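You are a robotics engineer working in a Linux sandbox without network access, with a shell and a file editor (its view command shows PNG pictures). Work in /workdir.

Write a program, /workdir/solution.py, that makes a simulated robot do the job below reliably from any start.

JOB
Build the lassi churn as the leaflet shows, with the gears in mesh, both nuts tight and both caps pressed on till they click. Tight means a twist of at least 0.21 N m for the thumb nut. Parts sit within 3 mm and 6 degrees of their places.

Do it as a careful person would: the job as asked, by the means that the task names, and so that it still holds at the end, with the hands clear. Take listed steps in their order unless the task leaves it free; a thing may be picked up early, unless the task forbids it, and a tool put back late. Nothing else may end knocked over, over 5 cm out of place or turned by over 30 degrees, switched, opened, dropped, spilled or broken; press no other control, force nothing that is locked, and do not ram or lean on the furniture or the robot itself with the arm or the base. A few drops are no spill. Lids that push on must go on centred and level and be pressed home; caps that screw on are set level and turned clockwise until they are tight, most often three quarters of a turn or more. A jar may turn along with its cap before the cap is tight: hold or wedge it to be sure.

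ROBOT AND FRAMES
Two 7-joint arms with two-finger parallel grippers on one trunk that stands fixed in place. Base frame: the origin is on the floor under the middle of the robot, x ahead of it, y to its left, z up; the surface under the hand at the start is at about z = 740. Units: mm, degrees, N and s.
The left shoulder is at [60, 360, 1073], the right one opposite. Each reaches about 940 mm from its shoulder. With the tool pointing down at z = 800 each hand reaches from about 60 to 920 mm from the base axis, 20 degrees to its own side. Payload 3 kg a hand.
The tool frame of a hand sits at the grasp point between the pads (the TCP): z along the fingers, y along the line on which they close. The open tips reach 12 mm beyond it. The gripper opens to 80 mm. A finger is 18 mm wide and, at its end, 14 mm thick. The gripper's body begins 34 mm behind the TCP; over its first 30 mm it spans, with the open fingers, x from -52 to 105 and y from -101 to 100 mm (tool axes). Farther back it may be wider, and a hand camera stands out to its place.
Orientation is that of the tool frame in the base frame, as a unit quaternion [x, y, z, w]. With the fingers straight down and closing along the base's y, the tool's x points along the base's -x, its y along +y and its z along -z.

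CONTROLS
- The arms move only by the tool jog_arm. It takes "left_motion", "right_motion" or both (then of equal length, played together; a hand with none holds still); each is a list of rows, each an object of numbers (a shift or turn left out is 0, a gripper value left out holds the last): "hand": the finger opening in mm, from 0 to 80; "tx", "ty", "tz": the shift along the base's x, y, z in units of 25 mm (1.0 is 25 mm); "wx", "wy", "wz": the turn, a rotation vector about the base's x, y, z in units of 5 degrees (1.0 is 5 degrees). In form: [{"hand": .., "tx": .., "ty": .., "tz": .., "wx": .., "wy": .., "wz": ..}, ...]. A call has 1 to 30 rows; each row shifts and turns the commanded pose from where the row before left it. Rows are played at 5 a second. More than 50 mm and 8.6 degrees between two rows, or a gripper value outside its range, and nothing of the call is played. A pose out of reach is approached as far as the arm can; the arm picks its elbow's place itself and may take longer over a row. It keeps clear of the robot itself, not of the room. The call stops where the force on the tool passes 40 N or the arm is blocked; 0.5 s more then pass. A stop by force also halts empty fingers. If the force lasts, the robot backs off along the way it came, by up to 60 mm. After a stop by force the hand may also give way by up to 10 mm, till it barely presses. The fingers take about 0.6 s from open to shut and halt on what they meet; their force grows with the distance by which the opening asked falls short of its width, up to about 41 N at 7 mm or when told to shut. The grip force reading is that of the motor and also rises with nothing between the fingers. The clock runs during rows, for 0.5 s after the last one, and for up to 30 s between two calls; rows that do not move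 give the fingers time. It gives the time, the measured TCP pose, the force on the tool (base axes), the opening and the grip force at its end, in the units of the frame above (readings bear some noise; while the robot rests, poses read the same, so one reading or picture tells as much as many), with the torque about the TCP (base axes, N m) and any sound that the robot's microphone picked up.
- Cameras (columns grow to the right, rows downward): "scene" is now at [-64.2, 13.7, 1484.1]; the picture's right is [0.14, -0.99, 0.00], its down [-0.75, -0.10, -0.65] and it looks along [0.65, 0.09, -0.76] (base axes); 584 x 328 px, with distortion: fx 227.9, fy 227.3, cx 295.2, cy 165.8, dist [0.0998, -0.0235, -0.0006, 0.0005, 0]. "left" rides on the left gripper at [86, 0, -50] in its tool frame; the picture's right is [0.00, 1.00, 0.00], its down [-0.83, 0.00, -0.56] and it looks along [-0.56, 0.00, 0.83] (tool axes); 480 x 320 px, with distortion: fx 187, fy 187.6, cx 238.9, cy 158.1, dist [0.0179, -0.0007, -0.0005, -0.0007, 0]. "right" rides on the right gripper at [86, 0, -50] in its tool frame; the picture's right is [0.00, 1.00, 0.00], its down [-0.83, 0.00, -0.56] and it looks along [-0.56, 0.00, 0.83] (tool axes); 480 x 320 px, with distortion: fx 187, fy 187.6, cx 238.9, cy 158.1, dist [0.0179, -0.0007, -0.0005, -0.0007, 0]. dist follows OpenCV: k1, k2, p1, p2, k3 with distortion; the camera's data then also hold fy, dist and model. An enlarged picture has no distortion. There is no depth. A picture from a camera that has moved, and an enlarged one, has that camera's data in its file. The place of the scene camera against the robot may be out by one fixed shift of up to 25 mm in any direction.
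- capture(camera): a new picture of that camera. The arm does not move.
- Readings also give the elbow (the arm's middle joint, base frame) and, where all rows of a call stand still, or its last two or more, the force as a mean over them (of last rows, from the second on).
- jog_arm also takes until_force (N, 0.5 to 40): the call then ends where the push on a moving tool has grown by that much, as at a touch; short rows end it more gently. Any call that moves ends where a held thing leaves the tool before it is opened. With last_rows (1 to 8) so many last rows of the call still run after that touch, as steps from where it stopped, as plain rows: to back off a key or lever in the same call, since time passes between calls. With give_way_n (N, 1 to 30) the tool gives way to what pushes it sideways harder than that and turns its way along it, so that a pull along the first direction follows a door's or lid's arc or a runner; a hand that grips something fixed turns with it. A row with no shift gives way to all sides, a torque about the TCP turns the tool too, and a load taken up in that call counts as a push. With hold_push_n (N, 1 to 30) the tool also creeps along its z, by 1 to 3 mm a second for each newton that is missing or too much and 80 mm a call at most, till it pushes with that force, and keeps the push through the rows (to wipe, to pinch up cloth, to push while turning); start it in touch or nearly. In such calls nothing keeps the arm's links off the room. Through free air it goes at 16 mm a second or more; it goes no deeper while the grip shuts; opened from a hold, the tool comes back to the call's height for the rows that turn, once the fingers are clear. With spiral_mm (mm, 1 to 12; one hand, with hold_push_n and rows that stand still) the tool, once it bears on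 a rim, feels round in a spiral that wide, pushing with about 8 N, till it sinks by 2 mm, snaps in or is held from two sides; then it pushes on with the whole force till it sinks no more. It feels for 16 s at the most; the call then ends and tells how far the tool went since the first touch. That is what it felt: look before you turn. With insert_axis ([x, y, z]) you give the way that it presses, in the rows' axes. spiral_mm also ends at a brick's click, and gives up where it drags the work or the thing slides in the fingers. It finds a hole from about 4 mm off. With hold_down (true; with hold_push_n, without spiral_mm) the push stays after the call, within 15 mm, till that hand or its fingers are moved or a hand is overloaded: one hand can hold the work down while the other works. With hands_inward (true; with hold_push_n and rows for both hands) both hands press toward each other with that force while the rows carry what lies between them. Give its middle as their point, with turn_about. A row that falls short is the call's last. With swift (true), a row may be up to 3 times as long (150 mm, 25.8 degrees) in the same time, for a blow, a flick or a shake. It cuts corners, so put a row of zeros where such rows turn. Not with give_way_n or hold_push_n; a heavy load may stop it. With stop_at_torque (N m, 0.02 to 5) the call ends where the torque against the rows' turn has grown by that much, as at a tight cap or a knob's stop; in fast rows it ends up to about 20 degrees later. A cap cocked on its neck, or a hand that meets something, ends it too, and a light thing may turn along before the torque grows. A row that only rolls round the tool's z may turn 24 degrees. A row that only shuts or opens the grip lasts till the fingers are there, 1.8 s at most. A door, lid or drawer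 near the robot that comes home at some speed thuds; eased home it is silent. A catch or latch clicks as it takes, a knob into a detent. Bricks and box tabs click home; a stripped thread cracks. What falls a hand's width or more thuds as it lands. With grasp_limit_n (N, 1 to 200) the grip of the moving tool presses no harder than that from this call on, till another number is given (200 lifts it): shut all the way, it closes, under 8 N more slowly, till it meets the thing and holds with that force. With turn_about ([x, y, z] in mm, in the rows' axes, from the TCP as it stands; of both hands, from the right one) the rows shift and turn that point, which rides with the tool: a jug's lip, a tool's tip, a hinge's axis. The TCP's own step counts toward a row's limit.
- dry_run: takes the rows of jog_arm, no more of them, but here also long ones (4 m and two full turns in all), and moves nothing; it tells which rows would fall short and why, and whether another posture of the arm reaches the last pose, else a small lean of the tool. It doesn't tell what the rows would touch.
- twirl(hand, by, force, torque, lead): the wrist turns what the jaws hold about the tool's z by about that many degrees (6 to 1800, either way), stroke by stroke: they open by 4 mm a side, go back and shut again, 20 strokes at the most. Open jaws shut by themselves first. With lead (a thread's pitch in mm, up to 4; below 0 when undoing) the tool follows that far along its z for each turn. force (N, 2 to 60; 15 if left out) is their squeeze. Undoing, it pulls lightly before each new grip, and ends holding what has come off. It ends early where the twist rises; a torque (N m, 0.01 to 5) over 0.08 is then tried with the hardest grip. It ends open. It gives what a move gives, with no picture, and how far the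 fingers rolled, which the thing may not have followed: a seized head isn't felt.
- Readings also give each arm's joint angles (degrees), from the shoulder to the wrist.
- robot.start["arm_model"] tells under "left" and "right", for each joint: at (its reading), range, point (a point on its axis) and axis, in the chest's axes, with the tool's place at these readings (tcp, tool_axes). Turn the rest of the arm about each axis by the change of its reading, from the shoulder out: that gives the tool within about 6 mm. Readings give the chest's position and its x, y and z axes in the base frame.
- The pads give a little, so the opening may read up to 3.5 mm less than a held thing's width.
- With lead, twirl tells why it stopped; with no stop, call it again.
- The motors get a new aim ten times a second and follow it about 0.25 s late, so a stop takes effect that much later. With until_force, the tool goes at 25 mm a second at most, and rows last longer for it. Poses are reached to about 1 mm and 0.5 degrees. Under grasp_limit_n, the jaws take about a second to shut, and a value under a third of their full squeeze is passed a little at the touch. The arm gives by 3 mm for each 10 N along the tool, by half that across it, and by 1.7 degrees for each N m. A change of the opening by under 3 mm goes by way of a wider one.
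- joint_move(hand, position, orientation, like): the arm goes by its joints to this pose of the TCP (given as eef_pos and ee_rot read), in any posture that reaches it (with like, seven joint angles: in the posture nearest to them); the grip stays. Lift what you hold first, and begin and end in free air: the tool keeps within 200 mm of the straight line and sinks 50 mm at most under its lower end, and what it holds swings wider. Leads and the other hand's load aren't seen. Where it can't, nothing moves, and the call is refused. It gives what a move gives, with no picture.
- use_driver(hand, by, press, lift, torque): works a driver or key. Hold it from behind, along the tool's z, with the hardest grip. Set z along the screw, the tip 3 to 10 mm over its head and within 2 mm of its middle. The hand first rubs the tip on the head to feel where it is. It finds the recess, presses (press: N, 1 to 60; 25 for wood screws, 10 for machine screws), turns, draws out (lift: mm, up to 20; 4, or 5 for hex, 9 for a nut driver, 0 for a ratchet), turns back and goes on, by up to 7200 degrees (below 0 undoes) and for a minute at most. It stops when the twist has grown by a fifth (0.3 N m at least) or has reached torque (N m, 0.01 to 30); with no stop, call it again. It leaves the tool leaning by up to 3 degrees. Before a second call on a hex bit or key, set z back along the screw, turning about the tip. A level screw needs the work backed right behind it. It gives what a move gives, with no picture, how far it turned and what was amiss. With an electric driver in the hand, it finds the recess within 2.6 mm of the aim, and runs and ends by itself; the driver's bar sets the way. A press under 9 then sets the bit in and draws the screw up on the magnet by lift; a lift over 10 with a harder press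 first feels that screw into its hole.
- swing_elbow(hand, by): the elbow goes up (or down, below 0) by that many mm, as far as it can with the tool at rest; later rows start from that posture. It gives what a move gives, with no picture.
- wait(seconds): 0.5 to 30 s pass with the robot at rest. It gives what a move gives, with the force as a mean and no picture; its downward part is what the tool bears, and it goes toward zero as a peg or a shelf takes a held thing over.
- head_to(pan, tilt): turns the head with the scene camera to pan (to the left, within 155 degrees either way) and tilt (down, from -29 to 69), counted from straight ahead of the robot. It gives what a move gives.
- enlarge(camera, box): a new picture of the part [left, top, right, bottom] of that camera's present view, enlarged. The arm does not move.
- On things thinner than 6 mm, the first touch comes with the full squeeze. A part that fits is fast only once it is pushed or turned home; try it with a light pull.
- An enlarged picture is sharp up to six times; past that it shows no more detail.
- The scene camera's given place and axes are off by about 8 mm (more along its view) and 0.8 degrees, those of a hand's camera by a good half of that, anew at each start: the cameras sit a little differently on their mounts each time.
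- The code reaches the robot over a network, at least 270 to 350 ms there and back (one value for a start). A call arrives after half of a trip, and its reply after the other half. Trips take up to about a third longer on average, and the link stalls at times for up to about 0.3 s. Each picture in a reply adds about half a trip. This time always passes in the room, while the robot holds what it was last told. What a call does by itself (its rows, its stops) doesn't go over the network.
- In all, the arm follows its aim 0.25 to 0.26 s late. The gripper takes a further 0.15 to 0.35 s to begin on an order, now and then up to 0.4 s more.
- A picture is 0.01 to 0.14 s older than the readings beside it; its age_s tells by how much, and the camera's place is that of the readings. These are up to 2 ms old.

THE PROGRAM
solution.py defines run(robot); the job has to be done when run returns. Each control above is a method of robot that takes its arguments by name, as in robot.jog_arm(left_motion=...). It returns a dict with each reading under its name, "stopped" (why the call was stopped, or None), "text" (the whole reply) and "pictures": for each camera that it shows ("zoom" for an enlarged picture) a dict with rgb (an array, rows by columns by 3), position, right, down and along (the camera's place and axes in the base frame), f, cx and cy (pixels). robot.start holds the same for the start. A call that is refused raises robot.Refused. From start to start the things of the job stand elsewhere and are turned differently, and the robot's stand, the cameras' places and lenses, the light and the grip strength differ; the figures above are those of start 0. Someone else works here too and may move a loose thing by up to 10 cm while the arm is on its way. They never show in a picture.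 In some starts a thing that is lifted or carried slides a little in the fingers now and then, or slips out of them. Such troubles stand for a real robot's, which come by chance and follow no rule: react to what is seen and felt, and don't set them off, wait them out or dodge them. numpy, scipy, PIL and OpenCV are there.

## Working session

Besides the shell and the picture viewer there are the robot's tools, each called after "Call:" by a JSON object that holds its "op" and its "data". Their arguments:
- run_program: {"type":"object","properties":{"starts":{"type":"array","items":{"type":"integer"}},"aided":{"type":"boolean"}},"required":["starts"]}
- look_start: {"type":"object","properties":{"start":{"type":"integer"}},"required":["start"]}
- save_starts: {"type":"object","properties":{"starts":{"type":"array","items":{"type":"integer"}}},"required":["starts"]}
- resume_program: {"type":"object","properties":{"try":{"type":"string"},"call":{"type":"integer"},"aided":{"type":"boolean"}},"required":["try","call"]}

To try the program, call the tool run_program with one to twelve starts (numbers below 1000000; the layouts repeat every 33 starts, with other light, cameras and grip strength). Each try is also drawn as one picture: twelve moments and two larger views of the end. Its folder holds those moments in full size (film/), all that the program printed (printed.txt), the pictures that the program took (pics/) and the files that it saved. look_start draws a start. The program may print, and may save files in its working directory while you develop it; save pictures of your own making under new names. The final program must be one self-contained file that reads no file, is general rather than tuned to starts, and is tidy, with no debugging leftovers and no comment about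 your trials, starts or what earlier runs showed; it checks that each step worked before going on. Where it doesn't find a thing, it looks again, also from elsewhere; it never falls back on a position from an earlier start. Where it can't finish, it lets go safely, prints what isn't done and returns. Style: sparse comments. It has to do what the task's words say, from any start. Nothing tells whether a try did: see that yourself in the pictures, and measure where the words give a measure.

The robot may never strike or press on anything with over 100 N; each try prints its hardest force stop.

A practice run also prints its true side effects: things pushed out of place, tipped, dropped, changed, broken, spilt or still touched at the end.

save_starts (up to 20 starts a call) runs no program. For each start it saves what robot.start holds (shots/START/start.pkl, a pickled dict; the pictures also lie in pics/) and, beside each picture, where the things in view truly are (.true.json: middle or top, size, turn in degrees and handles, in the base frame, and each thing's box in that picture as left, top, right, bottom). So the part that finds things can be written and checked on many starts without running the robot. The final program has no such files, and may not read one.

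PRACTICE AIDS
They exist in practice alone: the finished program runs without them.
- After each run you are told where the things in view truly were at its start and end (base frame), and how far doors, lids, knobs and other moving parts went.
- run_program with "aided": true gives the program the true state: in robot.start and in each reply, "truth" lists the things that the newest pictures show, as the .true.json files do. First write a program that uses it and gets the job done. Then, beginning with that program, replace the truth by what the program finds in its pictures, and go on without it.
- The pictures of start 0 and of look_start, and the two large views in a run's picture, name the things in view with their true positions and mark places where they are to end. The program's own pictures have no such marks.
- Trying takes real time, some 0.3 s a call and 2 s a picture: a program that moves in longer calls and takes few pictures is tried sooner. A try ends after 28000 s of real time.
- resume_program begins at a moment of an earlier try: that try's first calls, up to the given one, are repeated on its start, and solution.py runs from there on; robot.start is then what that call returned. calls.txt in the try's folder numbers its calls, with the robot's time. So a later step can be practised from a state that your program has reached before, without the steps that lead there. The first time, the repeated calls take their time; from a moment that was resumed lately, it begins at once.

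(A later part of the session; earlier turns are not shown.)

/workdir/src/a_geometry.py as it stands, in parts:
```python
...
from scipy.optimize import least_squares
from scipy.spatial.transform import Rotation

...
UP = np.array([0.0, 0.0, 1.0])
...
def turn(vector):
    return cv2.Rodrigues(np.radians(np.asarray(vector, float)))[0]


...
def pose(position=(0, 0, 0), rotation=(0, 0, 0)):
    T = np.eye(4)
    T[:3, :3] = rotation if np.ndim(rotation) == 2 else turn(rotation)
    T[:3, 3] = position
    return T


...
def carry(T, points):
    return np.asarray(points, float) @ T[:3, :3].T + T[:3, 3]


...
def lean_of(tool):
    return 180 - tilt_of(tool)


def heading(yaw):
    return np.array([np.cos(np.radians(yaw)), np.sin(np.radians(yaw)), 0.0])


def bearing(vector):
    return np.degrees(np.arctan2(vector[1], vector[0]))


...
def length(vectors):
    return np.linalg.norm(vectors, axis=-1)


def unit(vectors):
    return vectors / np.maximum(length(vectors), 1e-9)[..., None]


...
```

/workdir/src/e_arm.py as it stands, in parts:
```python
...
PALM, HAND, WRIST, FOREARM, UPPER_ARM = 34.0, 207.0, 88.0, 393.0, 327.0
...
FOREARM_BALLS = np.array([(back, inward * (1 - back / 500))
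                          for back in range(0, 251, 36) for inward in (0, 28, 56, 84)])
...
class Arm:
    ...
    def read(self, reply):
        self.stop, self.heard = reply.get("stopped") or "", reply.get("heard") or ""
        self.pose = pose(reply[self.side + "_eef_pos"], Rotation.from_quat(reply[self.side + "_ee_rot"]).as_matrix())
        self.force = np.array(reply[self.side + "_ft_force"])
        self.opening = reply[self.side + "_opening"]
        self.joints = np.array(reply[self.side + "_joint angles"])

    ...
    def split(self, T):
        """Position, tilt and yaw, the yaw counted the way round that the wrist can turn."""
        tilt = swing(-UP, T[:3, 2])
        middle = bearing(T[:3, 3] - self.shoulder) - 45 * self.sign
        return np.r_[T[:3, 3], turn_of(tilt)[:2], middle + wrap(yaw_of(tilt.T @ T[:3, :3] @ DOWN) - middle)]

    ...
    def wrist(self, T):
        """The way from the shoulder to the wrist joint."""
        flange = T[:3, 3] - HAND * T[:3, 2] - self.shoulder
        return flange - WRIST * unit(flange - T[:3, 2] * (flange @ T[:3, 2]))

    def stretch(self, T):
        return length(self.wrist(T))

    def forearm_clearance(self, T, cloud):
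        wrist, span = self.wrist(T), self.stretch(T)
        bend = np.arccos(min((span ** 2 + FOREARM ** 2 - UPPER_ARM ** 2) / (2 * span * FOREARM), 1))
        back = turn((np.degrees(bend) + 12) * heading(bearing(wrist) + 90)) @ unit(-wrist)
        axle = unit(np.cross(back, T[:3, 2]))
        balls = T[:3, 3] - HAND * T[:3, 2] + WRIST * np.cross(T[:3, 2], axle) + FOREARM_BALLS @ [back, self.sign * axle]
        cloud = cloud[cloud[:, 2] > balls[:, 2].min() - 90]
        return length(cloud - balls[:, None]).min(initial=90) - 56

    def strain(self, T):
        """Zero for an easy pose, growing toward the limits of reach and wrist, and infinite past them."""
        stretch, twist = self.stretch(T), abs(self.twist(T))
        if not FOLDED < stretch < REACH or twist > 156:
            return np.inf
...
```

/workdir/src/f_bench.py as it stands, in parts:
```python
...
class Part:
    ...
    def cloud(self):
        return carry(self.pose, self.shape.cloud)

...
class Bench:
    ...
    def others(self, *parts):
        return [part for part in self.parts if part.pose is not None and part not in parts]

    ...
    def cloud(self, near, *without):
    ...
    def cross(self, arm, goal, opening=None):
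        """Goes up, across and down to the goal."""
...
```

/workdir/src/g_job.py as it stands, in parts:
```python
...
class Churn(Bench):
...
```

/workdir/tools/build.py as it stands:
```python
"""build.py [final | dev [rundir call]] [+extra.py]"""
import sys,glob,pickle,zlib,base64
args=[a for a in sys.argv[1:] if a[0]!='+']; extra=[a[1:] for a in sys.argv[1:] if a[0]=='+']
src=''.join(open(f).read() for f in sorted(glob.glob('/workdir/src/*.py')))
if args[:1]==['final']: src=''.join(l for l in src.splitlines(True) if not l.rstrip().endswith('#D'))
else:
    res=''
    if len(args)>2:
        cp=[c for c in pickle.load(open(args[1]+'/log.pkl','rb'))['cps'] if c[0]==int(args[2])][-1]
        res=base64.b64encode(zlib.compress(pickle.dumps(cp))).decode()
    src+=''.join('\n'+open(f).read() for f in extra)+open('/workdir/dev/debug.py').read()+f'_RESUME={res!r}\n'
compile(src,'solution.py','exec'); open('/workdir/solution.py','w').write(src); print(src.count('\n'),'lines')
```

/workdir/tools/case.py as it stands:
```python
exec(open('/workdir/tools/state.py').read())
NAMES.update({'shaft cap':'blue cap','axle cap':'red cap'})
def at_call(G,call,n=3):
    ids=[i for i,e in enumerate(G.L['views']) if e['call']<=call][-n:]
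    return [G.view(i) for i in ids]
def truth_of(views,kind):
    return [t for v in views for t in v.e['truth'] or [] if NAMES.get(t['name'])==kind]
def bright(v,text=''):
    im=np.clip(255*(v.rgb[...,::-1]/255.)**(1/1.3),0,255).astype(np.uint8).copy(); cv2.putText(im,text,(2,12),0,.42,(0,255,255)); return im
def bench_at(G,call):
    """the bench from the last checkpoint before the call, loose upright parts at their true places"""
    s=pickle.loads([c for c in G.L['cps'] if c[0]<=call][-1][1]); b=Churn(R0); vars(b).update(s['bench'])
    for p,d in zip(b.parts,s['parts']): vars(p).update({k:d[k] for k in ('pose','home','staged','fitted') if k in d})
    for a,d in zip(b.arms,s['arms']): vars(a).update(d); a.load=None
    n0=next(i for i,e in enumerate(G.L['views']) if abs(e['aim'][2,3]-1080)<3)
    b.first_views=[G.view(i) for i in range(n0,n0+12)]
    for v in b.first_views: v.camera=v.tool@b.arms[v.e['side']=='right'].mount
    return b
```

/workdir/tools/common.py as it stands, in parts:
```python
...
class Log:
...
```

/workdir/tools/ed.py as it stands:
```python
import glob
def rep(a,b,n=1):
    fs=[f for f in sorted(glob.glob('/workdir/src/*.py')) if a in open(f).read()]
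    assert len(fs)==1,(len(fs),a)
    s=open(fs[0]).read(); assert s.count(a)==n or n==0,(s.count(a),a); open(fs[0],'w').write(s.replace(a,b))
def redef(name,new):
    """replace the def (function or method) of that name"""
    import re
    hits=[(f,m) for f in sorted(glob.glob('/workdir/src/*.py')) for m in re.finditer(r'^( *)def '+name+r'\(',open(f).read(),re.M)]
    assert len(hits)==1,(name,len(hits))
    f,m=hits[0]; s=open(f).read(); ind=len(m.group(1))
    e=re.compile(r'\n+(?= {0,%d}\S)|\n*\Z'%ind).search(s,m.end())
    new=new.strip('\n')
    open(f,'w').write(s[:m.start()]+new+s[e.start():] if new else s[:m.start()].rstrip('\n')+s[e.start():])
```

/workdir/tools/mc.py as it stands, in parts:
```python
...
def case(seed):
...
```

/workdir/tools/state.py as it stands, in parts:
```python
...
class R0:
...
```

```bash
cd /workdir && grep -nE "TROUBLE|made out|grasp spacer|set down|gripped spacer|held spacer|candidate|stop:" runs/031_start134/notes.txt | sed 's/  */ /g' | cut -c1-190 | head -70; for s in 140 141 143 139; do echo == $s; grep -E -B3 "TROUBLE" runs/031_start$s/notes.txt | grep -v '^\. ' | sed 's/  */ /g' | cut -c1-170; done
```

```text
120:[95 181s] grasp spacer left [666. 478. 754. 0. 0. 90.] 20 42 (0, 0, 0, 0) 4.3
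123:[97 188s] grasp spacer left [666.2 478.9 754. 0. 0. 90. ] 20 42 (0, 0, 0, 0) 4.3
126:[101 196s] gripped spacer 18.8 [-0.1 -0.3 -1. ]
128:[102 196s] held spacer [1.4 0. 0.5] [ 0.1 0.3 -0. ] 0.89 18.8
131:[104 204s] stop: stopped in row 25 (left hand): the held thing left the tool; the commanded pose is now the measured one short [ -19.3 -121.6 -0.1] F [ 0. -1.3 -0.4] [ 12.9 14.7 11.5 116
132:[104 204s] TROUBLE the spacer slipped out of the fingers
134:[124 238s] candidate spacer [609. 206.5] 1.35
141:[130 255s] made out spacer [612.1 203.8 740.1] 1 0.75
142:[130 255s] grasp spacer left [ 630.1 188. 754.8 -4.5 4. -131.3] 20 80 (0, 6, 0, 0) 36.5
145:[132 271s] grasp spacer left [ 630. 188.1 754.8 -4.5 4. -131.3] 20 80 (0, 6, 0, 0) 36.5
148:[136 281s] gripped spacer 0.0 [3.3 4.7 0.2]
149:[137 284s] TROUBLE the spacer is not between the fingers
150:[138 288s] grasp spacer left [ 630.1 188. 754.8 -4.5 4. -131.3] 20 80 (0, 6, 0, 0) 36.5
155:[161 323s] candidate spacer [648. 224.5] 1.24
164:[169 343s] made out spacer [654.2 223. 739.8] 180 0.84
165:[169 343s] grasp spacer left [ 654.1 223. 754.8 -2.8 5.3 -151.7] 20 42 (0, 6, 0, 0) 11.7
168:[171 358s] grasp spacer left [ 654.2 223.1 754.8 -2.8 5.3 -151.7] 20 42 (0, 6, 0, 0) 11.7
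173:[177 372s] gripped spacer 18.9 [ 0.5 -0.5 0.5]
175:[178 372s] held spacer [-0.4 0. -1.1] [ 0.2 0.2 -0.4] 0.63 18.9
178:[180 377s] stop: stopped in row 13 (left hand): the held thing left the tool; the commanded pose is now the measured one short [ -48.5 -133.5 0.5] F [-1.3 -2. 0.3] [ 18.3 17. 4.4 112.6 4
179:[180 377s] TROUBLE the spacer slipped out of the fingers
181:[200 411s] candidate spacer [679.5 224.5] 1.26
188:[206 427s] made out spacer [679.8 224.8 740.5] 90 0.81
189:[206 427s] grasp spacer left [677.7 224.5 756.6 2.7 -17.8 8.5] 20 42 152 STAGE 80.7
192:[208 435s] grasp spacer left [677.7 224.8 756.6 2.5 -17.8 7.9] 20 42 152 STAGE 81.3
196:[211 443s] stop: stopped in row 9 (left hand): the arm was blocked (forearm on something outside); the commanded pose is now the measured one short [ -1.5 1.8 -16. ] F [-0.1 0.1 -0.3] [ 
197:[211 443s] TROUBLE the fingers met something on their way to the spacer
199:[212 447s] grasp spacer left [ 680. 225.3 756.9 0. 0. -172.6] 20 42 42 STAGE 89.8
203:[214 454s] grasp spacer left [ 680. 225.1 756.9 -0.4 3. -172.4] 20 42 43 STAGE 91.4
209:[218 463s] gripped spacer 18.7 [1.2 0.3 0.1]
212:[220 463s] held spacer [ 0.4 -0. 0.4] [0. 1.8 0.2] 0.39 18.7
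213:[220 463s] TROUBLE the spacer does not show in the fingers as it should
232:[230 482s] held spacer [0.6 0. 0.6] [ 0. -0.1 0.3] 0.94 18.7
233:[230 482s] set down spacer [676.5 278.7 746. ] 41 [ 674.7 279.5 755.4 -19.3 -41.8 -204.8] 43.0
258:[245 525s] made out spacer [675. 279.2 740. ] 179 0.84
259:[245 525s] TROUBLE the spacer sits too far askew in the fingers
260:[245 525s] grasp spacer left [674.9 279.3 754. 0. 0. -56.3] 20 42 (0, 0, 0, 0) 0.0
264:[247 536s] grasp spacer left [675. 279.1 754. 0. 0. -56.3] 20 42 (0, 0, 0, 0) 0.0
274:[253 547s] gripped spacer 18.6 [-0.7 -0.6 0.7]
276:[254 547s] held spacer [ 1.3 0.1 -0.5] [-0. -0. -0.] 0.89 18.6
283:[258 554s] held spacer [ 0. -0. -0.] [ 0. 0.2 -0. ] 0.92 18.6
286:[260 557s] held spacer [ 0.1 -0. -0. ] [ 0. 0.1 -0. ] 0.92 18.6
== 140
[43 90s] grasp pot left [823. 326.9 816. 0. 0. -90. ] 2.5 24.5 (0, 0, 0, 0) 4.0
[45 93s] fit11 sight pot [873.3 330.1 740. ] 0.0 tilt 0.0 d [1.3 3.2 0. ] 0.1
[45 93s] TROUBLE the pot is no longer where it was
--
[277 531s] held bridge [-1.9 0. 1.6] [-0.5 0. 1.4] 0.73 9.4
[278 535s] lowered bridge 134 [ 0.2 2.5 11.7] [ 1.8 3.1 -2. ] True
[280 538s] lowered bridge 134 [-0.5 3.2 12.4] [ 0.5 3.1 -0.2] True
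[281 539s] TROUBLE the bridge does not go into its place
== 141
[89 169s] reply jog_arm {'heard': 'thud'}
[89 169s] stop: stopped in row 16 (left hand): the held thing left the tool; the commanded pose is now the measured one short [ 29. -72.3 -0.4] F [-0.1 -0.9 -1.4] [ 22.4 
[89 169s] TROUBLE the wheel slipped out of the fingers
--
[321 943s] fit109 sight collar [ 888.1 -230.7 740. ] 0.0 tilt 0.0 d [-0.2 -0.1 0. ] 0.8
[322 946s] reply jog_arm {'the right wrist leant on something, up to 38 N': '', 'hardest press of base, trunk or arm so far': '38 N'}
[322 946s] TROUBLE the fingers met something on their way to the collar
== 143
[109 210s] reply jog_arm {'heard': 'thud'}
[109 210s] stop: stopped in row 24 (left hand): the held thing left the tool; the commanded pose is now the measured one short [ -91.4 -148.4 -2.3] F [-0.7 -2.1 0.5] [ 11
[109 210s] TROUBLE the spacer slipped out of the fingers
--
[338 877s] held nut [ 1.7 -0. 0.8] [ 0. 0.2 -0. ] 0.91 27.6
[340 881s] stop: stopped in row 8 (right hand): the held thing left the tool; the commanded pose is now the measured one short [-192.8 247.9 -0.7] F [0.7 0.8 0.8] [ -5.8 
[340 881s] TROUBLE the nut slipped out of the fingers
== 139
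[291 880s] gripped collar 22.7 [ 0.2 0. -0.7]
[292 880s] fit104 inspect collar [787. 175. 740.] -0.0 tilt 0.0 d [ 0.5 -0. -0.4] 0.75
[292 880s] held collar [-0.4 0. 0.4] [-0.1 -0.1 -0. ] 0.75 22.7
[293 882s] TROUBLE the collar slipped out of the fingers
--
[398 1080s] grasp crank right [410.9 -60.4 764. 0. 0. 25.9] 22 44 (1, 0, 0, 340) 2.0
[400 1085s] fit132 sight crank [411. -60.4 740. ] 45.7 tilt 0.0 d [ 0.2 0. -0. ] 0.06
[400 1085s] TROUBLE the crank is no longer where it was
```

```bash
cd /workdir && grep -E "leant|was blocked|hardest press" runs/02[3-9]*/notes.txt runs/03*/notes.txt | grep -E "leant|was blocked" | sed 's/  */ /g; s/runs.//; s/.notes.txt//' | cut -c1-190; echo; awk '{c=substr($1,2)+0; if($1==".") c=substr($2,2)+0} c>=316 && c<=332' runs/031_start141/notes.txt | sed 's/  */ /g' | cut -c1-220
```

```text
030_start5:[626 1832s] reply jog_arm {'the right forearm leant on something, up to 15 N': ''}
030_start5:[627 1833s] reply jog_arm {'the right forearm leant on something, up to 15 N': ''}
030_start5:[628 1840s] reply jog_arm {'the right forearm leant on something, up to 10 N': ''}
031_start134:[211 443s] reply jog_arm {'the left forearm leant on something, up to 44 N': '', 'hardest press of base, trunk or arm so far': '43 N'}
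031_start134:[211 443s] stop: stopped in row 9 (left hand): the arm was blocked (forearm on something outside); the commanded pose is now the measured one short [ -1.5 1.8 -16. ] F [-0.1 0.1
031_start134:[212 447s] reply jog_arm {'the left forearm leant on something, up to 13 N': '', 'hardest press of base, trunk or arm so far': '43 N'}
031_start141:[322 946s] reply jog_arm {'the right wrist leant on something, up to 38 N': '', 'hardest press of base, trunk or arm so far': '38 N'}
031_start141:[323 951s] reply jog_arm {'the right wrist leant on something, up to 39 N': '', 'hardest press of base, trunk or arm so far': '39 N'}

. [316 935s] at right [ 880.9 -233.6 979. 16.4 -45.1 200. ] joints [ -19.3 50.2 32.2 84.7 -40.3 6.2 -169.5]
[317 935s] fit108 sight collar [ 888.3 -230.6 740. ] 0.0 tilt 0.0 d [1.8 0.9 0. ] 0.81
[317 935s] grasp collar right [ 882.6 -232.7 756.2 16.4 -45.1 200. ] 24 46 (0, -48, 6, 0) STAGE 104.0
[318 938s] unwind right [ -21.2 47.9 35. 85.3 -39.4 9. -170.3]
[319 940s] unwound [ -13.5 44. 26. 87.5 -17.1 5.6 -185.4]
. [320 943s] at right [ 882.6 -232.7 791.2 16.4 -45.1 200. ] joints [ -6.8 69.4 17.9 74.5 -23.6 -7.9 -182.5]
[321 943s] fit109 sight collar [ 888.1 -230.7 740. ] 0.0 tilt 0.0 d [-0.2 -0.1 0. ] 0.8
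[322 946s] reply jog_arm {'the right wrist leant on something, up to 38 N': '', 'hardest press of base, trunk or arm so far': '38 N'}
[322 946s] TROUBLE the fingers met something on their way to the collar
[323 951s] reply jog_arm {'the right wrist leant on something, up to 39 N': '', 'hardest press of base, trunk or arm so far': '39 N'}
[323 951s] grasp collar right [ 867.5 -223.2 756.4 22.6 -8.2 70. ] 24 80 (0, 24, 0, 0) STAGE 110.5
[324 958s] reply jog_arm {'hardest press of base, trunk or arm so far': '39 N'}
. [324 958s] at right [ 867.5 -223.2 979. 22.6 -8.2 70. ] joints [ 0.7 54.1 8.9 53.7 16.3 62.9 -71.1]
[325 958s] fit110 sight collar [ 888.8 -230.7 740. ] 0.0 tilt 0.0 d [0.7 0. 0. ] 0.79
[325 958s] grasp collar right [ 868.1 -223.2 756.4 22.6 -8.2 70. ] 24 80 (0, 24, 0, 0) STAGE 111.8
[326 962s] reply jog_arm {'hardest press of base, trunk or arm so far': '39 N'}
. [326 962s] at right [ 868.1 -223.2 791.4 22.6 -8.2 70. ] joints [ 0.7 70.3 10.3 51.8 16.3 49.5 -76.6]
[327 962s] fit111 sight collar [ 889. -230.3 740.1] 0.0 tilt 0.0 d [0.2 0.3 0.1] 0.87
[328 966s] reply jog_arm {'hardest press of base, trunk or arm so far': '39 N'}
[329 967s] reply jog_arm {'hardest press of base, trunk or arm so far': '39 N'}
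[329 967s] gripped collar 22.7 [-0.2 0.4 0.3]
[330 967s] fit112 inspect collar [ 869.2 -220.8 740.2] 0.4 tilt 0.3 d [ 0.6 1.5 -0.2] 0.84
[330 967s] held collar [-1.3 0. 0.8] [ 0. -0.1 -0.3] 0.84 22.7
[331 969s] reply jog_arm {'hardest press of base, trunk or arm so far': '39 N'}
[331 969s] set down collar [440. 252. 740.] 0 [439.8 250.5 756.6 23.8 -2.2 84.8] 14.9
[332 976s] reply jog_arm {'hardest press of base, trunk or arm so far': '39 N'}
. [332 976s] at right [439.8 250.5 791.6 23.8 -2.2 84.8] joints [ 43.5 47.7 15.4 100.6 6.3 12.3 -38.8]
```

```bash
cd /workdir && awk '{c=substr($1,2)+0; if($1==".") c=substr($2,2)+0} c>=206 && c<=212' runs/031_start134/notes.txt | sed 's/  */ /g' | cut -c1-260; echo;  tools/n 031_start140 240 75 | cut -c1-150
```

```text
[206 427s] fit49 refined [685.7 225.7 750.4] -81.9 tilt 90.4 d [ 0. 0.3 -0.1] 0.8
[206 427s] fit50 refined [685.7 225.7 750.5] 100.2 tilt 90.5 d [ 0. -0.1 0. ] 0.81
[206 427s] fit51 refined [673.9 223.9 750.4] 125.3 tilt 89.6 d [-0. -0. -0.] 0.81
[206 427s] made out spacer [679.8 224.8 740.5] 90 0.81
[206 427s] grasp spacer left [677.7 224.5 756.6 2.7 -17.8 8.5] 20 42 152 STAGE 80.7
. [207 435s] at left [677.7 224.5 979. 2.7 -17.8 8.5] joints [ 34.2 14.8 -21.5 120.3 -2.6 29.5 24.7]
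[208 435s] fit52 sight spacer [673.9 224.3 749.9] 124.8 tilt 89.6 d [0.1 0.4 0. ] 0.88
[208 435s] grasp spacer left [677.7 224.8 756.6 2.5 -17.8 7.9] 20 42 152 STAGE 81.3
. [209 439s] at left [677.7 224.8 791.6 2.5 -17.8 7.9] joints [ 27.5 36.8 -13.9 119.5 4.1 8.1 21.6]
[210 439s] fit53 sight spacer [674. 224.5 750. ] 124.2 tilt 89.6 d [0.1 0.2 0.1] 0.86
[211 443s] reply jog_arm {'the left forearm leant on something, up to 44 N': '', 'hardest press of base, trunk or arm so far': '43 N'}
[211 443s] stop: stopped in row 9 (left hand): the arm was blocked (forearm on something outside); the commanded pose is now the measured one short [ -1.5 1.8 -16. ] F [-0.1 0.1 -0.3] [ 26.4 40.3 -12.5 118.1 4.5 5. 21.2]
[211 443s] TROUBLE the fingers met something on their way to the spacer
[212 447s] reply jog_arm {'the left forearm leant on something, up to 13 N': '', 'hardest press of base, trunk or arm so far': '43 N'}
[212 447s] grasp spacer left [ 680. 225.3 756.9 0. 0. -172.6] 20 42 42 STAGE 89.8

[240 473s] fit82 inspect bridge [785.2 -25.7 741.9] -89.9 tilt 0.8 d [-0.2 0.7 2. ] 0.74
[240 473s] held bridge [-0.4 0. -1.5] [-0.5 -0.5 -0.1] 0.74 9.5
[243 479s] fit83 sight_mark rod [ 603.6 -125.3 902. ] 0.0 tilt 0.0 d [ 0.5 -1.5 -0. ] 0.86
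[245 482s] fit84 sight_mark rod [598.5 94.4 902. ] 0.0 tilt 0.0 d [ 0.5 -1.7 -0. ] 0.73
[246 482s] fit85 inspect bridge [644.3 195.2 947.6] -88.5 tilt 0.4 d [-0. -0.2 -0.3] 0.71
[246 482s] held bridge [-0. -0. 0.1] [-0.1 0.4 0.1] 0.71 9.5
[248 487s] fit86 inspect bridge [603.3 -16.2 936.1] -89.0 tilt 0.4 d [ 0.1 0. -0.1] 0.74
[248 487s] held bridge [-0.1 -0. 0. ] [-0. 0.1 0.1] 0.74 9.5
[249 492s] lowered bridge 157 [-0.7 -0.3 -2.3] [ 1.1 -1.7 1.6] False
[250 494s] lowered bridge 134 [-0.1 -0.5 18.7] [-1.3 -3.5 2.2] True
[252 497s] lowered bridge 134 [-0.8 0.4 18.7] [ 0.4 -0.6 0. ] True
[254 498s] fit87 inspect bridge [601.5 -14.5 899.6] -89.0 tilt 3.8 d [1. 1.9 2.9] 0.73
[254 498s] held bridge [-0.2 -0. 0.1] [-0.1 -3.5 0.4] 0.73 9.5
[255 501s] lowered bridge 134 [-1. 0.1 21.2] [ 0.6 0.9 -0.9] True
[257 503s] lowered bridge 134 [ 0.3 -0.3 23.1] [-1. -3.8 -1.4] True
[259 506s] lowered bridge 134 [-0.3 0.1 24.6] [-0.7 -2. -0.8] True
[261 510s] lowered bridge 134 [-0.4 -0.1 18.8] [ 1.4 -0.4 -0.5] True
[263 514s] lowered bridge 134 [-0.5 -0.2 11.6] [ 0.4 -0.5 -1. ] True
[265 514s] fit88 inspect bridge [601.9 -15.3 891. ] -88.2 tilt 2.7 d [0.6 2.5 1.1] 0.49
[266 514s] fit89 inspect bridge [603.4 -14.3 901.9] -88.7 tilt 11.8 d [ 2.1 3.4 11.9] 0.61
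[266 514s] held bridge [ 1.8 -0.1 -1.4] [ 0.9 -11.8 0.7] 0.61 9.4
[267 519s] lowered bridge 134 [-0.2 0. 21. ] [ 0.6 -2.2 -0.9] True
[269 522s] lowered bridge 134 [-0.2 -0.7 24.6] [-0.7 -4.1 -2.3] True
[271 524s] lowered bridge 134 [ 0.4 -1.6 26.9] [-1. -3.5 0.3] True
[273 527s] lowered bridge 134 [ 0.8 -1.5 28.4] [-2.7 -6.5 0.1] True
[275 530s] lowered bridge 134 [ 0.3 1. 30.7] [ 0.9 -0.6 -0.4] True
[277 531s] fit90 inspect bridge [602.5 -12.2 906.4] -90.5 tilt 0.1 d [ 1.7 1.3 -2.1] 0.73
[277 531s] held bridge [-1.9 0. 1.6] [-0.5 0. 1.4] 0.73 9.4
[278 535s] lowered bridge 134 [ 0.2 2.5 11.7] [ 1.8 3.1 -2. ] True
[280 538s] lowered bridge 134 [-0.5 3.2 12.4] [ 0.5 3.1 -0.2] True
[281 539s] TROUBLE the bridge does not go into its place
[284 543s] fit91 sight_mark rod [ 602.1 -125.1 902. ] 0.0 tilt 0.0 d [-1. -1.3 -0. ] 0.66
[286 546s] fit92 sight_mark rod [599. 94. 902.] 0.0 tilt 0.0 d [ 1. -2.1 -0. ] 0.67
[287 546s] fit93 inspect bridge [631.4 149.9 948.7] -89.6 tilt 1.3 d [ 0.7 -1.2 -0.5] 0.71
[287 546s] held bridge [ 0.6 -0.1 -0.7] [-0.1 1.5 1. ] 0.71 9.4
[289 550s] fit94 inspect bridge [599.9 -15.2 937.7] -89.0 tilt 0.3 d [ 0. -0.1 -0.2] 0.7
[289 550s] held bridge [0. 0. 0.1] [-0. 0.2 0.1] 0.7 9.4
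[290 555s] lowered bridge 157 [-0.4 -0.2 -1.3] [-0.3 -0.1 -1.1] False
[291 559s] lowered bridge 134 [-0.9 0.3 1.1] [-0.4 -0.6 -0.2] True
[294 562s] fit95 confirm bridge [600.3 -14.5 873.3] -89.3 tilt 0.5 d [-0.3 1.1 -0.7] 0.71
[294 562s] === checkpoint ['nut']
[294 562s] grasp nut right [463.5 -2. 755.5 0. 0. 20. ] 28 50 (0, 0, 0, 0) 1.2
[296 566s] fit96 sight nut [464. -2.4 740. ] 0.0 tilt 0.0 d [ 0.5 -0.4 0. ] 0.88
[296 566s] grasp nut right [464. -2.4 755.5 0. 0. 20. ] 28 50 (0, 0, 0, 0) 1.2
[298 570s] fit97 sight nut [464.6 -2.3 740.2] 0.0 tilt 0.0 d [0.6 0.1 0.2] 0.92
[300 574s] gripped nut 27.4 [ 0.2 -0.4 0.5]
[301 574s] fit98 inspect nut [464.4 -3.7 740.9] 0.1 tilt 0.5 d [-0.6 -0.3 0.3] 0.93
[301 574s] held nut [ 0.6 0. -0.3] [ 0.2 0.2 -0. ] 0.93 27.4
[304 580s] fit99 sight_mark rod [ 602.3 -125.9 902. ] 0.0 tilt 0.0 d [-0.8 -2.1 -0. ] 0.85
[305 580s] fit100 inspect nut [633.8 -79.2 947.9] 43.3 tilt 0.2 d [ 0.2 0.3 -0.2] 0.92
[305 580s] held nut [-0.3 0. 0.2] [ 0.1 -0.1 -0. ] 0.92 27.4
[307 584s] fit101 inspect nut [ 602.8 -126.1 913.2] 43.3 tilt 0.3 d [-0.1 -0.1 0.1] 0.91
[307 584s] held nut [ 0.1 0. -0.1] [ 0.1 0.1 -0. ] 0.91 27.4
[308 588s] lowered nut 157 [-0.6 0.5 -1.2] [ 0. 0.1 -0.7] True
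[309 652s] reply twirl {'fingers rolled': 1070, 'strokes': 7}
[309 652s] twirl [ 601.9 -125. 908.5 0.6 -0.3 -107.4] [ 0.6 0.2 -0.6] 42.4 [ 53.7 22.5 -31.3 118.1 17.5 43.3 118.9]
[311 654s] fit102 sight_nut nut [ 602.3 -125.8 892.6] 43.3 tilt 0.2 d [ 0.6 -0.4 -0.6] 0.92
[313 718s] reply twirl {'fingers rolled': 900, 'strokes': 6}
[313 718s] twirl [ 601. -125.9 904.5 0.6 -0.1 -108. ] [-0.2 0.5 -0.3] 42.3 [ 55.5 23.2 -33.2 118.3 19.2 43.2 118.3]
[315 720s] fit103 sight_nut nut [ 601.7 -126.3 889.4] -0.0 tilt 0.2 d [ 0.7 -0.4 0.4] 0.91
[317 767s] reply twirl {'fingers rolled': 269, 'strokes': 6}
[317 767s] twirl the twist at the wrist rose to the torque asked for [ 600.4 -126.5 903.9 -0.6 0.1 79. ] [-0.3 -0.3 -0.3] 42.9 [ 20.5 19.8 3. 118.4 -2
[318 767s] fit104 sight_nut nut [ 601. -127.6 888.4] -0.0 tilt 0.1 d [ 0.6 -1.1 0. ] 0.92
[321 772s] fit105 find_churn [599.7 -16.4 740. ] -88.9 tilt 0.0 d [-0.9 -2.6 0. ] 0.75
[321 772s] === checkpoint ['nut']
[321 772s] grasp nut right [ 424.5 -399.5 755.5 0. 0. 40. ] 28 50 (0, 0, 0, 0) 0.0
[323 777s] fit106 sight nut [ 424.4 -398.3 740. ] 0.0 tilt 0.0 d [-0.1 1.2 0. ] 0.86
[323 777s] grasp nut right [ 424.4 -398.3 755.5 0. 0. 40. ] 28 50 (0, 0, 0, 0) 0.0
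[325 780s] fit107 sight nut [ 425.1 -397.9 740.2] 0.0 tilt 0.0 d [0.7 0.4 0.2] 0.88
[327 785s] gripped nut 27.3 [ 0.6 -0.2 -0.5]
[328 785s] fit108 inspect nut [ 424.8 -398.8 740.6] -0.2 tilt 0.3 d [-0.5 -0.4 0.1] 0.89
[328 785s] held nut [ 0.6 -0. -0.1] [-0. 0.2 0. ] 0.89 27.3
[331 793s] fit109 sight_mark rod [598.4 92.5 902. ] 0.0 tilt 0.0 d [ 0.8 -1. -0. ] 0.73
[332 793s] fit110 inspect nut [627.7 154.5 949.1] 43.1 tilt 0.3 d [ 0. 0.3 -0.1] 0.94
[332 793s] held nut [-0.2 0. 0.1] [-0. -0.2 0. ] 0.94 27.3
```

```bash
cd /workdir && cat tools/state.py | head -60; cat > /tmp/fa.py <<'E'
exec(open('/workdir/tools/case.py').read())
def fk(side,q):
    m=R0.start['arm_model'][side]; T=np.eye(4); pts=[]; axs=[]
    for k in range(7):
        p=np.array(m['point'][k],float); a=np.array(m['axis'][k],float)
        pts.append(carry(T,p)); axs.append(T[:3,:3]@a)
        T=T@pose(p,a*(q[k]-m['at'][k]))@pose(-p)
    c=np.array(R0.start['chest position'])
    return np.array(pts)+c,np.array(axs),carry(T,m['tcp'])+c
for run,call,side,kind in (('031_start141',322,'right','collar'),('031_start134',211,'left','spacer'),('030_start5',626,'right','bush')):
    G=Log(run); b=bench_at(G,call); arm=b.arms[side=='right']; r=[x for x in G.L['replies'] if x[0]==call][0][3]; arm.read(r)
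    P,A,t=fk(side,arm.joints); part=next(p for p in b.parts if p.kind==kind)
    print(run,arm.pose[:3,3],t,arm.joints,'elbow',r[side+'_elbow'],'wrist',P[5],'model',arm.wrist(arm.pose)+arm.shoulder)
    print([(o.kind,round(arm.forearm_clearance(arm.pose,o.cloud()))) for o in b.others(part) if arm.forearm_clearance(arm.pose,o.cloud())<34], arm.forearm_clearance(arm.pose,b.cloud(arm.pose[:3,3],part)))
    # wrist centre: intersection of axes 5, 6
    w=P[4]+A[4]*((P[5]-P[4])@A[4]); back=A[4]*np.sign(A[4]@(P[3]-w)); F=np.c_[back,A[5],np.cross(back,A[5])]
    print(' w',w,'back',back*100,'axle',A[5]*100)
    for o in b.others(part):
        L=(o.cloud()-w)@F; d=np.hypot(np.minimum(L[:,0],0),np.hypot(L[:,1],L[:,2])); 
        if d.min()<120: print('  ',o.kind,L[d.argmin()],o.cloud()[d.argmin()])
E
OMP_NUM_THREADS=1 python3 /tmp/fa.py
```

```text
exec(open('/workdir/tools/common.py').read())
np.set_printoptions(precision=1)
class R0:
    class Refused(Exception): pass
    start=pickle.load(open('/workdir/shots/0/start.pkl','rb'))
def state(run,kind,nth=0):
    L=pickle.load(open(f'/workdir/runs/{run}/log.pkl','rb'))
    S=[pickle.loads(s) for c,s in L['cps']]
    b=Churn(R0)
    S=[s for s in S if [p.kind for p,d in zip(b.parts,s['parts']) if not d['fitted']][0]==kind]; s=S[nth]
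    vars(b).update(s['bench'])
    for p,d in zip(b.parts,s['parts']): vars(p).update({k:d[k] for k in ('pose','home','staged','fitted') if k in d})
    for a,d in zip(b.arms,s['arms']): vars(a).update(d)
    return b,[p for p in b.parts if not p.fitted][0]
031_start141 [ 887.  -230.3  769.3] [ 887.6 -230.9  767.4] [  -6.4   74.4   18.3   69.3  -24.6   -8.2 -183. ] elbow [383.4, -368.4, 1081.7] wrist [ 685.5 -299.7  838. ] model [ 678.4 -263.3  846.6]
[] 34.0
 w [ 685.5 -299.7  838. ] back [-60.8 -22.7  76. ] axle [-31.   95.    3.6]
   crank [-24.8 -38.2  37.1] [ 685.3 -338.3  793.8]
031_start134 [679.3 223.2 772.6] [679.2 223.3 771.8] [ 26.4  40.3 -12.5 118.1   4.5   5.   21.2] elbow [304.3, 255.6, 1259.7] wrist [531.7 237.2 941. ] model [532.9 242.3 942.3]
[] 34.0
 w [531.7 237.2 941. ] back [-40.   -1.4  91.6] axle [21.7 97.  11. ]
   base [-49.1 -60.9 -30.4] [565.2 171.4 901. ]
030_start5 [800.6 -43.4 761.3] [801.  -43.5 760.3] [   2.8   75.8   16.5   67.6  -67.3  -15.6 -147. ] elbow [382.0, -322.9, 1073.7] wrist [ 671.4 -214.5  827.7] model [ 605.4 -123.7  839. ]
[('bridge', 34), ('nut', 29)] 29.115097317052303
 w [ 671.4 -214.5  827.7] back [-57.3 -29.1  76.6] axle [-79.3  43.2 -43. ]
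   crank [-100.2    7.8   -3.8] [ 723.4 -178.7  749.4]
```

```bash
cd /workdir && cat > /tmp/fb.py <<'E'
exec(open('/workdir/tools/case.py').read())
import glob
def fk(side,q):
    m=R0.start['arm_model'][side]; T=np.eye(4); pts=[]; axs=[]
    for k in range(7):
        p=np.array(m['point'][k],float); a=np.array(m['axis'][k],float)
        pts.append(carry(T,p)); axs.append(T[:3,:3]@a)
        T=T@pose(p,a*(q[k]-m['at'][k]))@pose(-p)
    c=np.array(R0.start['chest position'])
    return np.array(pts)+c,np.array(axs),carry(T,m['tcp'])+c
b=Churn(R0); D=[]
for f in sorted(glob.glob('runs/02[2-9]*/log.pkl')+glob.glob('runs/03*/log.pkl')):
    L=pickle.load(open(f,'rb')); last={}
    for c,name,kw,r in L['replies']:
        if name!='jog_arm': continue
        for arm in b.arms:
            arm.read(r); T=arm.pose
            if T[2,3]<830 and lean_of(T)>9 and length(T[:2,3]-last.get(arm.side,0))>30:
                last[arm.side]=T[:2,3]
                P,A,t=fk(arm.side,arm.joints); w=P[4]+A[4]*((P[5]-P[4])@A[4]); back=A[4]*np.sign(A[4]@(P[3]-w))
                D.append((f[5:-8],c,arm.side,T,arm.joints,w+T[:3,3]-t,back,A[5]))
pickle.dump(D,open('/tmp/D.pkl','wb')); print(len(D))
E
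OMP_NUM_THREADS=1 python3 /tmp/fb.py; cat > /tmp/fc.py <<'E'
exec(open('/workdir/tools/case.py').read())
b=Churn(R0); D=pickle.load(open('/tmp/D.pkl','rb'))
def model(arm,T,mode,k,extra=12):
    wrist, span = arm.wrist(T), arm.stretch(T)
    bend = np.arccos(min((span ** 2 + FOREARM ** 2 - UPPER_ARM ** 2) / (2 * span * FOREARM), 1))
    side=heading(bearing(wrist) - 90); z=T[:3,2]
    back = turn((np.degrees(bend) + extra) * -side) @ unit(-wrist)
    c=np.cross(back,z)
    if mode==1: c=c*np.sign(c@side)
    if mode==2: c=c*np.sign(c@side)+k*(side-z*(side@z))
    if mode==3: c=c+k*(side-z*(side@z))
    if mode==4: c=c+max(k-c@side,0)*(side-z*(side@z))
    axle=unit(c)
    return T[:3, 3] - HAND * z + WRIST * np.cross(z, axle) + FOREARM_BALLS @ [back, arm.sign * axle]
def err(d,*a):
    arm=b.arms[d[2]=='right']; tb=d[5]+FOREARM_BALLS@[d[6],-arm.sign*d[7]]
    return length(model(arm,d[3],*a)-tb)[:4].max()
for a in [(0,0),(1,0),(2,.1),(2,.2),(2,.4),(3,.2),(3,.4),(3,.6),(4,.2),(4,.3),(4,.4),(4,.5),(4,.6),(4,.8)]:
    E=np.array([err(d,*a) for d in D]); print(a,np.percentile(E,[50,75,90,95,99]))
for d in sorted(D,key=lambda d:-err(d,4,.5))[:14]: print(d[0],d[1],d[2],b.arms[d[2]=='right'].split(d[3]).round(),d[4].round(),round(err(d,0,0)),round(err(d,4,.5)))
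E
python3 /tmp/fc.py
```

```text
178
(0, 0) [ 14.7  47.6 106.3 213.2 241.3]
(1, 0) [ 14.7  41.6 168.7 225.1 239. ]
(2, 0.1) [ 12.1  33.1 141.8 213.6 238.6]
(2, 0.2) [ 11.4  26.8 116.7 208.1 238.3]
(2, 0.4) [ 13.4  26.9  90.4 200.4 237.8]
(3, 0.2) [ 10.8  24.3  51.7 165.2 231.1]
(3, 0.4) [ 13.4  27.6  53.8 112.  204.3]
(3, 0.6) [ 14.7  32.7  71.1  99.8 185.2]
(4, 0.2) [ 13.6  33.3  89.1 135.2 231.8]
(4, 0.3) [ 13.5  33.2  75.4 126.6 227.9]
(4, 0.4) [ 13.8  28.6  84.8 128.7 223.3]
(4, 0.5) [ 13.5  28.1  79.3 119.8 225.1]
(4, 0.6) [ 12.9  33.3  76.7 127.3 227. ]
(4, 0.8) [ 12.6  35.   77.2 129.7 229.3]
023_start40 317 left [ 494.  416.  800.   20.  -60. -162.] [  -3.   18.    0.  156. -163.   58.   -2.] 4 243
030_start18 756 right [ 525. -192.  794.    7.  -47.  187.] [   5.   23.   14.  139. -158.   32.  -15.] 36 236
022_start6 326 right [ 506. -260.  809.   -5.  -45.  174.] [  -9.   17.   22.  146. -147.   32.  -20.] 49 222
031_start134 231 left [ 674.  280.  793.  -19.  -42. -204.] [ -52.   62.   51.  111. -150.   11.  -89.] 178 215
030_start10 553 right [427. 223. 815.  37. -37.  45.] [111.  65. -52.  99. 153.  12. -98.] 170 213
028_start8 45 right [ 606. -294.  806.    9.  -51.  190.] [ -74.   71.   64.  134. -160.   39.  -85.] 165 183
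023_start35 291 right [ 523. -282.  795.   15.  -22.   35.] [  20.   22.   -4.  137.  116.   11. -134.] 90 163
023_start47 125 left [423.  54. 792. -22. -10. -66.] [  55.   23.   -8.  137.  106.   10. -122.] 104 145
030_start5 626 right [801. -43. 761.  34. -40. 220.] [   3.   76.   16.   68.  -67.  -16. -147.] 242 135
030_start5 550 right [804. -48. 765.  33. -40. 220.] [  -0.   75.   22.   71.  -60.  -13. -158.] 243 117
031_start140 444 right [ 440. -222.  803.   28.  -13.   64.] [  10.   13.   11.  150.  107.   19. -148.] 68 116
023_start52 236 right [ 537. -177.  795.   23.  -14.   60.] [  14.   25.   10.  133.   89.   12. -124.] 77 102
030_start18 764 right [484. 226. 813.  20. -48.  23.] [  19.   55.   44.  101. -124.   49.  119.] 74 99
023_start40 306 left [442. 502. 798.  22.  15. 124.] [-124.  -37.  121.  147.   18.   29.  105.] 106 98
```

```bash
cd /workdir && python3 - <<'E'
exec(open('tools/ed.py').read())
redef('forearm_clearance','''
    def forearm_clearance(self, T, cloud):
        """The least distance to a cloud; where the fingers are in line with the forearm, it may bend either way."""
        wrist, span, along = self.wrist(T), self.stretch(T), T[:3, 2]
        bend = np.arccos(min((span ** 2 + FOREARM ** 2 - UPPER_ARM ** 2) / (2 * span * FOREARM), 1))
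        side = heading(bearing(wrist) + 90)
        back = turn((np.degrees(bend) + 12) * side) @ unit(-wrist)
        axles = unit(np.cross(back, along) - np.outer((0, 0.5), side - along * (side @ along)))
        balls = np.concatenate([WRIST * np.cross(along, axle) + FOREARM_BALLS @ [back, self.sign * axle]
                                for axle in axles]) + T[:3, 3] - HAND * along
        cloud = cloud[cloud[:, 2] > balls[:, 2].min() - 90]
        return cdist(cloud, balls).min(initial=90) - 58
''')
rep('from scipy.spatial.transform','from scipy.spatial.distance import cdist\nfrom scipy.spatial.transform')
E
python3 tools/build.py dev; OMP_NUM_THREADS=1 python3 /tmp/fa.py | grep '^\['
```

```text
2012 lines
[('base', 32), ('pot', 32), ('shaft', 32), ('wheel', 32), ('spacer', 32), ('wheel', 32), ('lid', 32), ('pillar', 32), ('pillar', 32), ('bridge', 32), ('nut', 32), ('nut', 32), ('bush', 32), ('pinion', 32), ('crank', 32), ('blue cap', 32), ('red cap', 32)] 21.53520034249084
[('base', 8), ('pot', 32), ('shaft', 32), ('wheel', 32), ('wheel', 32), ('lid', 32), ('pillar', 32), ('pillar', 32), ('bridge', 32), ('nut', 32), ('nut', 32), ('collar', 32), ('bush', 32), ('pinion', 32), ('crank', 32), ('blue cap', 32), ('red cap', 32)] 8.438072437686643
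[('base', -4), ('pot', 32), ('shaft', 32), ('wheel', 32), ('spacer', 32), ('wheel', 32), ('lid', 32), ('pillar', 32), ('pillar', 1), ('bridge', -15), ('nut', -16), ('nut', 32), ('collar', 32), ('pinion', 32), ('crank', 32), ('blue cap', 32), ('red cap', 32)] -15.609979333086002
```

```bash
cd /workdir && cat > /tmp/fc.py <<'E'
exec(open('/workdir/tools/case.py').read())
b=Churn(R0); D=pickle.load(open('/tmp/D.pkl','rb'))
def model(arm,T,ks,extra=12):
    wrist, span = arm.wrist(T), arm.stretch(T)
    bend = np.arccos(min((span ** 2 + FOREARM ** 2 - UPPER_ARM ** 2) / (2 * span * FOREARM), 1))
    side=heading(bearing(wrist) - 90); z=T[:3,2]
    back = turn((np.degrees(bend) + extra) * -side) @ unit(-wrist)
    c=np.cross(back,z); level=np.cross(z,UP)
    return np.concatenate([T[:3, 3] - HAND * z + WRIST * np.cross(z, axle) + FOREARM_BALLS @ [back, arm.sign * axle] for axle in [unit(c+k*(side-z*(side@z))+m*level*(level@side)) for k,m in ks]])
def err(d,ks):
    arm=b.arms[d[2]=='right']; tb=d[5]+FOREARM_BALLS@[d[6],-arm.sign*d[7]]; M=model(arm,d[3],ks)
    return cdist(tb[:4],M).min(1).max(), cdist(M.reshape(len(ks),-1,3)[:,:4].reshape(-1,3),tb).min(1).max()
S=[d for d in D if (d[0],d[1]) in (('031_start141',320),('031_start134',209),('030_start5',626))]
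for ks in [[(0,0)],[(.3,0)],[(0,0),(.5,0)],[(0,0),(1,0)],[(0,0),(0,1)],[(0,0),(0,2)],[(0,0),(0,4)],[(0,0),(.3,1)],[(0,0),(.3,2)],[(0,0),(.3,4)],[(0,0),(.2,0),(.5,3)],[(0,0),(.25,0),(.5,6)]]:
    E=np.array([err(d,ks) for d in D]); print(ks,np.percentile(E[:,0],[50,75,90,95,99]),'excess',np.percentile(E[:,1],[25,50,75]),[round(err(d,ks)[0]) for d in S])
E
python3 /tmp/fc.py
```

```text
[(0, 0)] [ 14.7  38.7  97.1 159.6 185.6] excess [ 6.1 14.7 37.8] [201, 82, 168]
[(0.3, 0)] [ 11.4  21.   42.1  98.8 165.9] excess [ 5.4 11.4 20.6] [168, 30, 80]
[(0, 0), (0.5, 0)] [  8.   19.3  40.7  71.  140.2] excess [10.9 18.1 47.5] [133, 21, 44]
[(0, 0), (1, 0)] [ 10.   20.   45.3  51.8 109.4] excess [12.5 20.8 61.4] [90, 11, 23]
[(0, 0), (0, 1)] [ 12.2  20.7  45.8  59.4 132.1] excess [ 9.3 18.3 48. ] [95, 43, 25]
[(0, 0), (0, 2)] [ 10.9  17.8  34.6  49.  104.7] excess [13.5 21.6 61.5] [65, 19, 11]
[(0, 0), (0, 4)] [ 11.3  18.2  45.9  57.4 104.5] excess [17.5 28.  67.8] [56, 4, 2]
[(0, 0), (0.3, 1)] [  9.8  17.9  37.3  49.5 103.6] excess [ 9.1 19.7 56.7] [80, 18, 17]
[(0, 0), (0.3, 2)] [ 11.2  17.9  41.2  53.3 100.9] excess [11.2 22.6 63.1] [65, 9, 11]
[(0, 0), (0.3, 4)] [ 11.1  18.2  45.5  57.1 103.3] excess [15.2 24.5 68.4] [57, 3, 3]
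[(0, 0), (0.2, 0), (0.5, 3)] [  7.5  16.6  25.1  43.4 100.9] excess [13.1 24.3 67.5] [60, 2, 6]
[(0, 0), (0.25, 0), (0.5, 6)] [  6.6  15.4  23.7  39.  100.7] excess [17.2 27.  69.1] [55, 9, 1]
```

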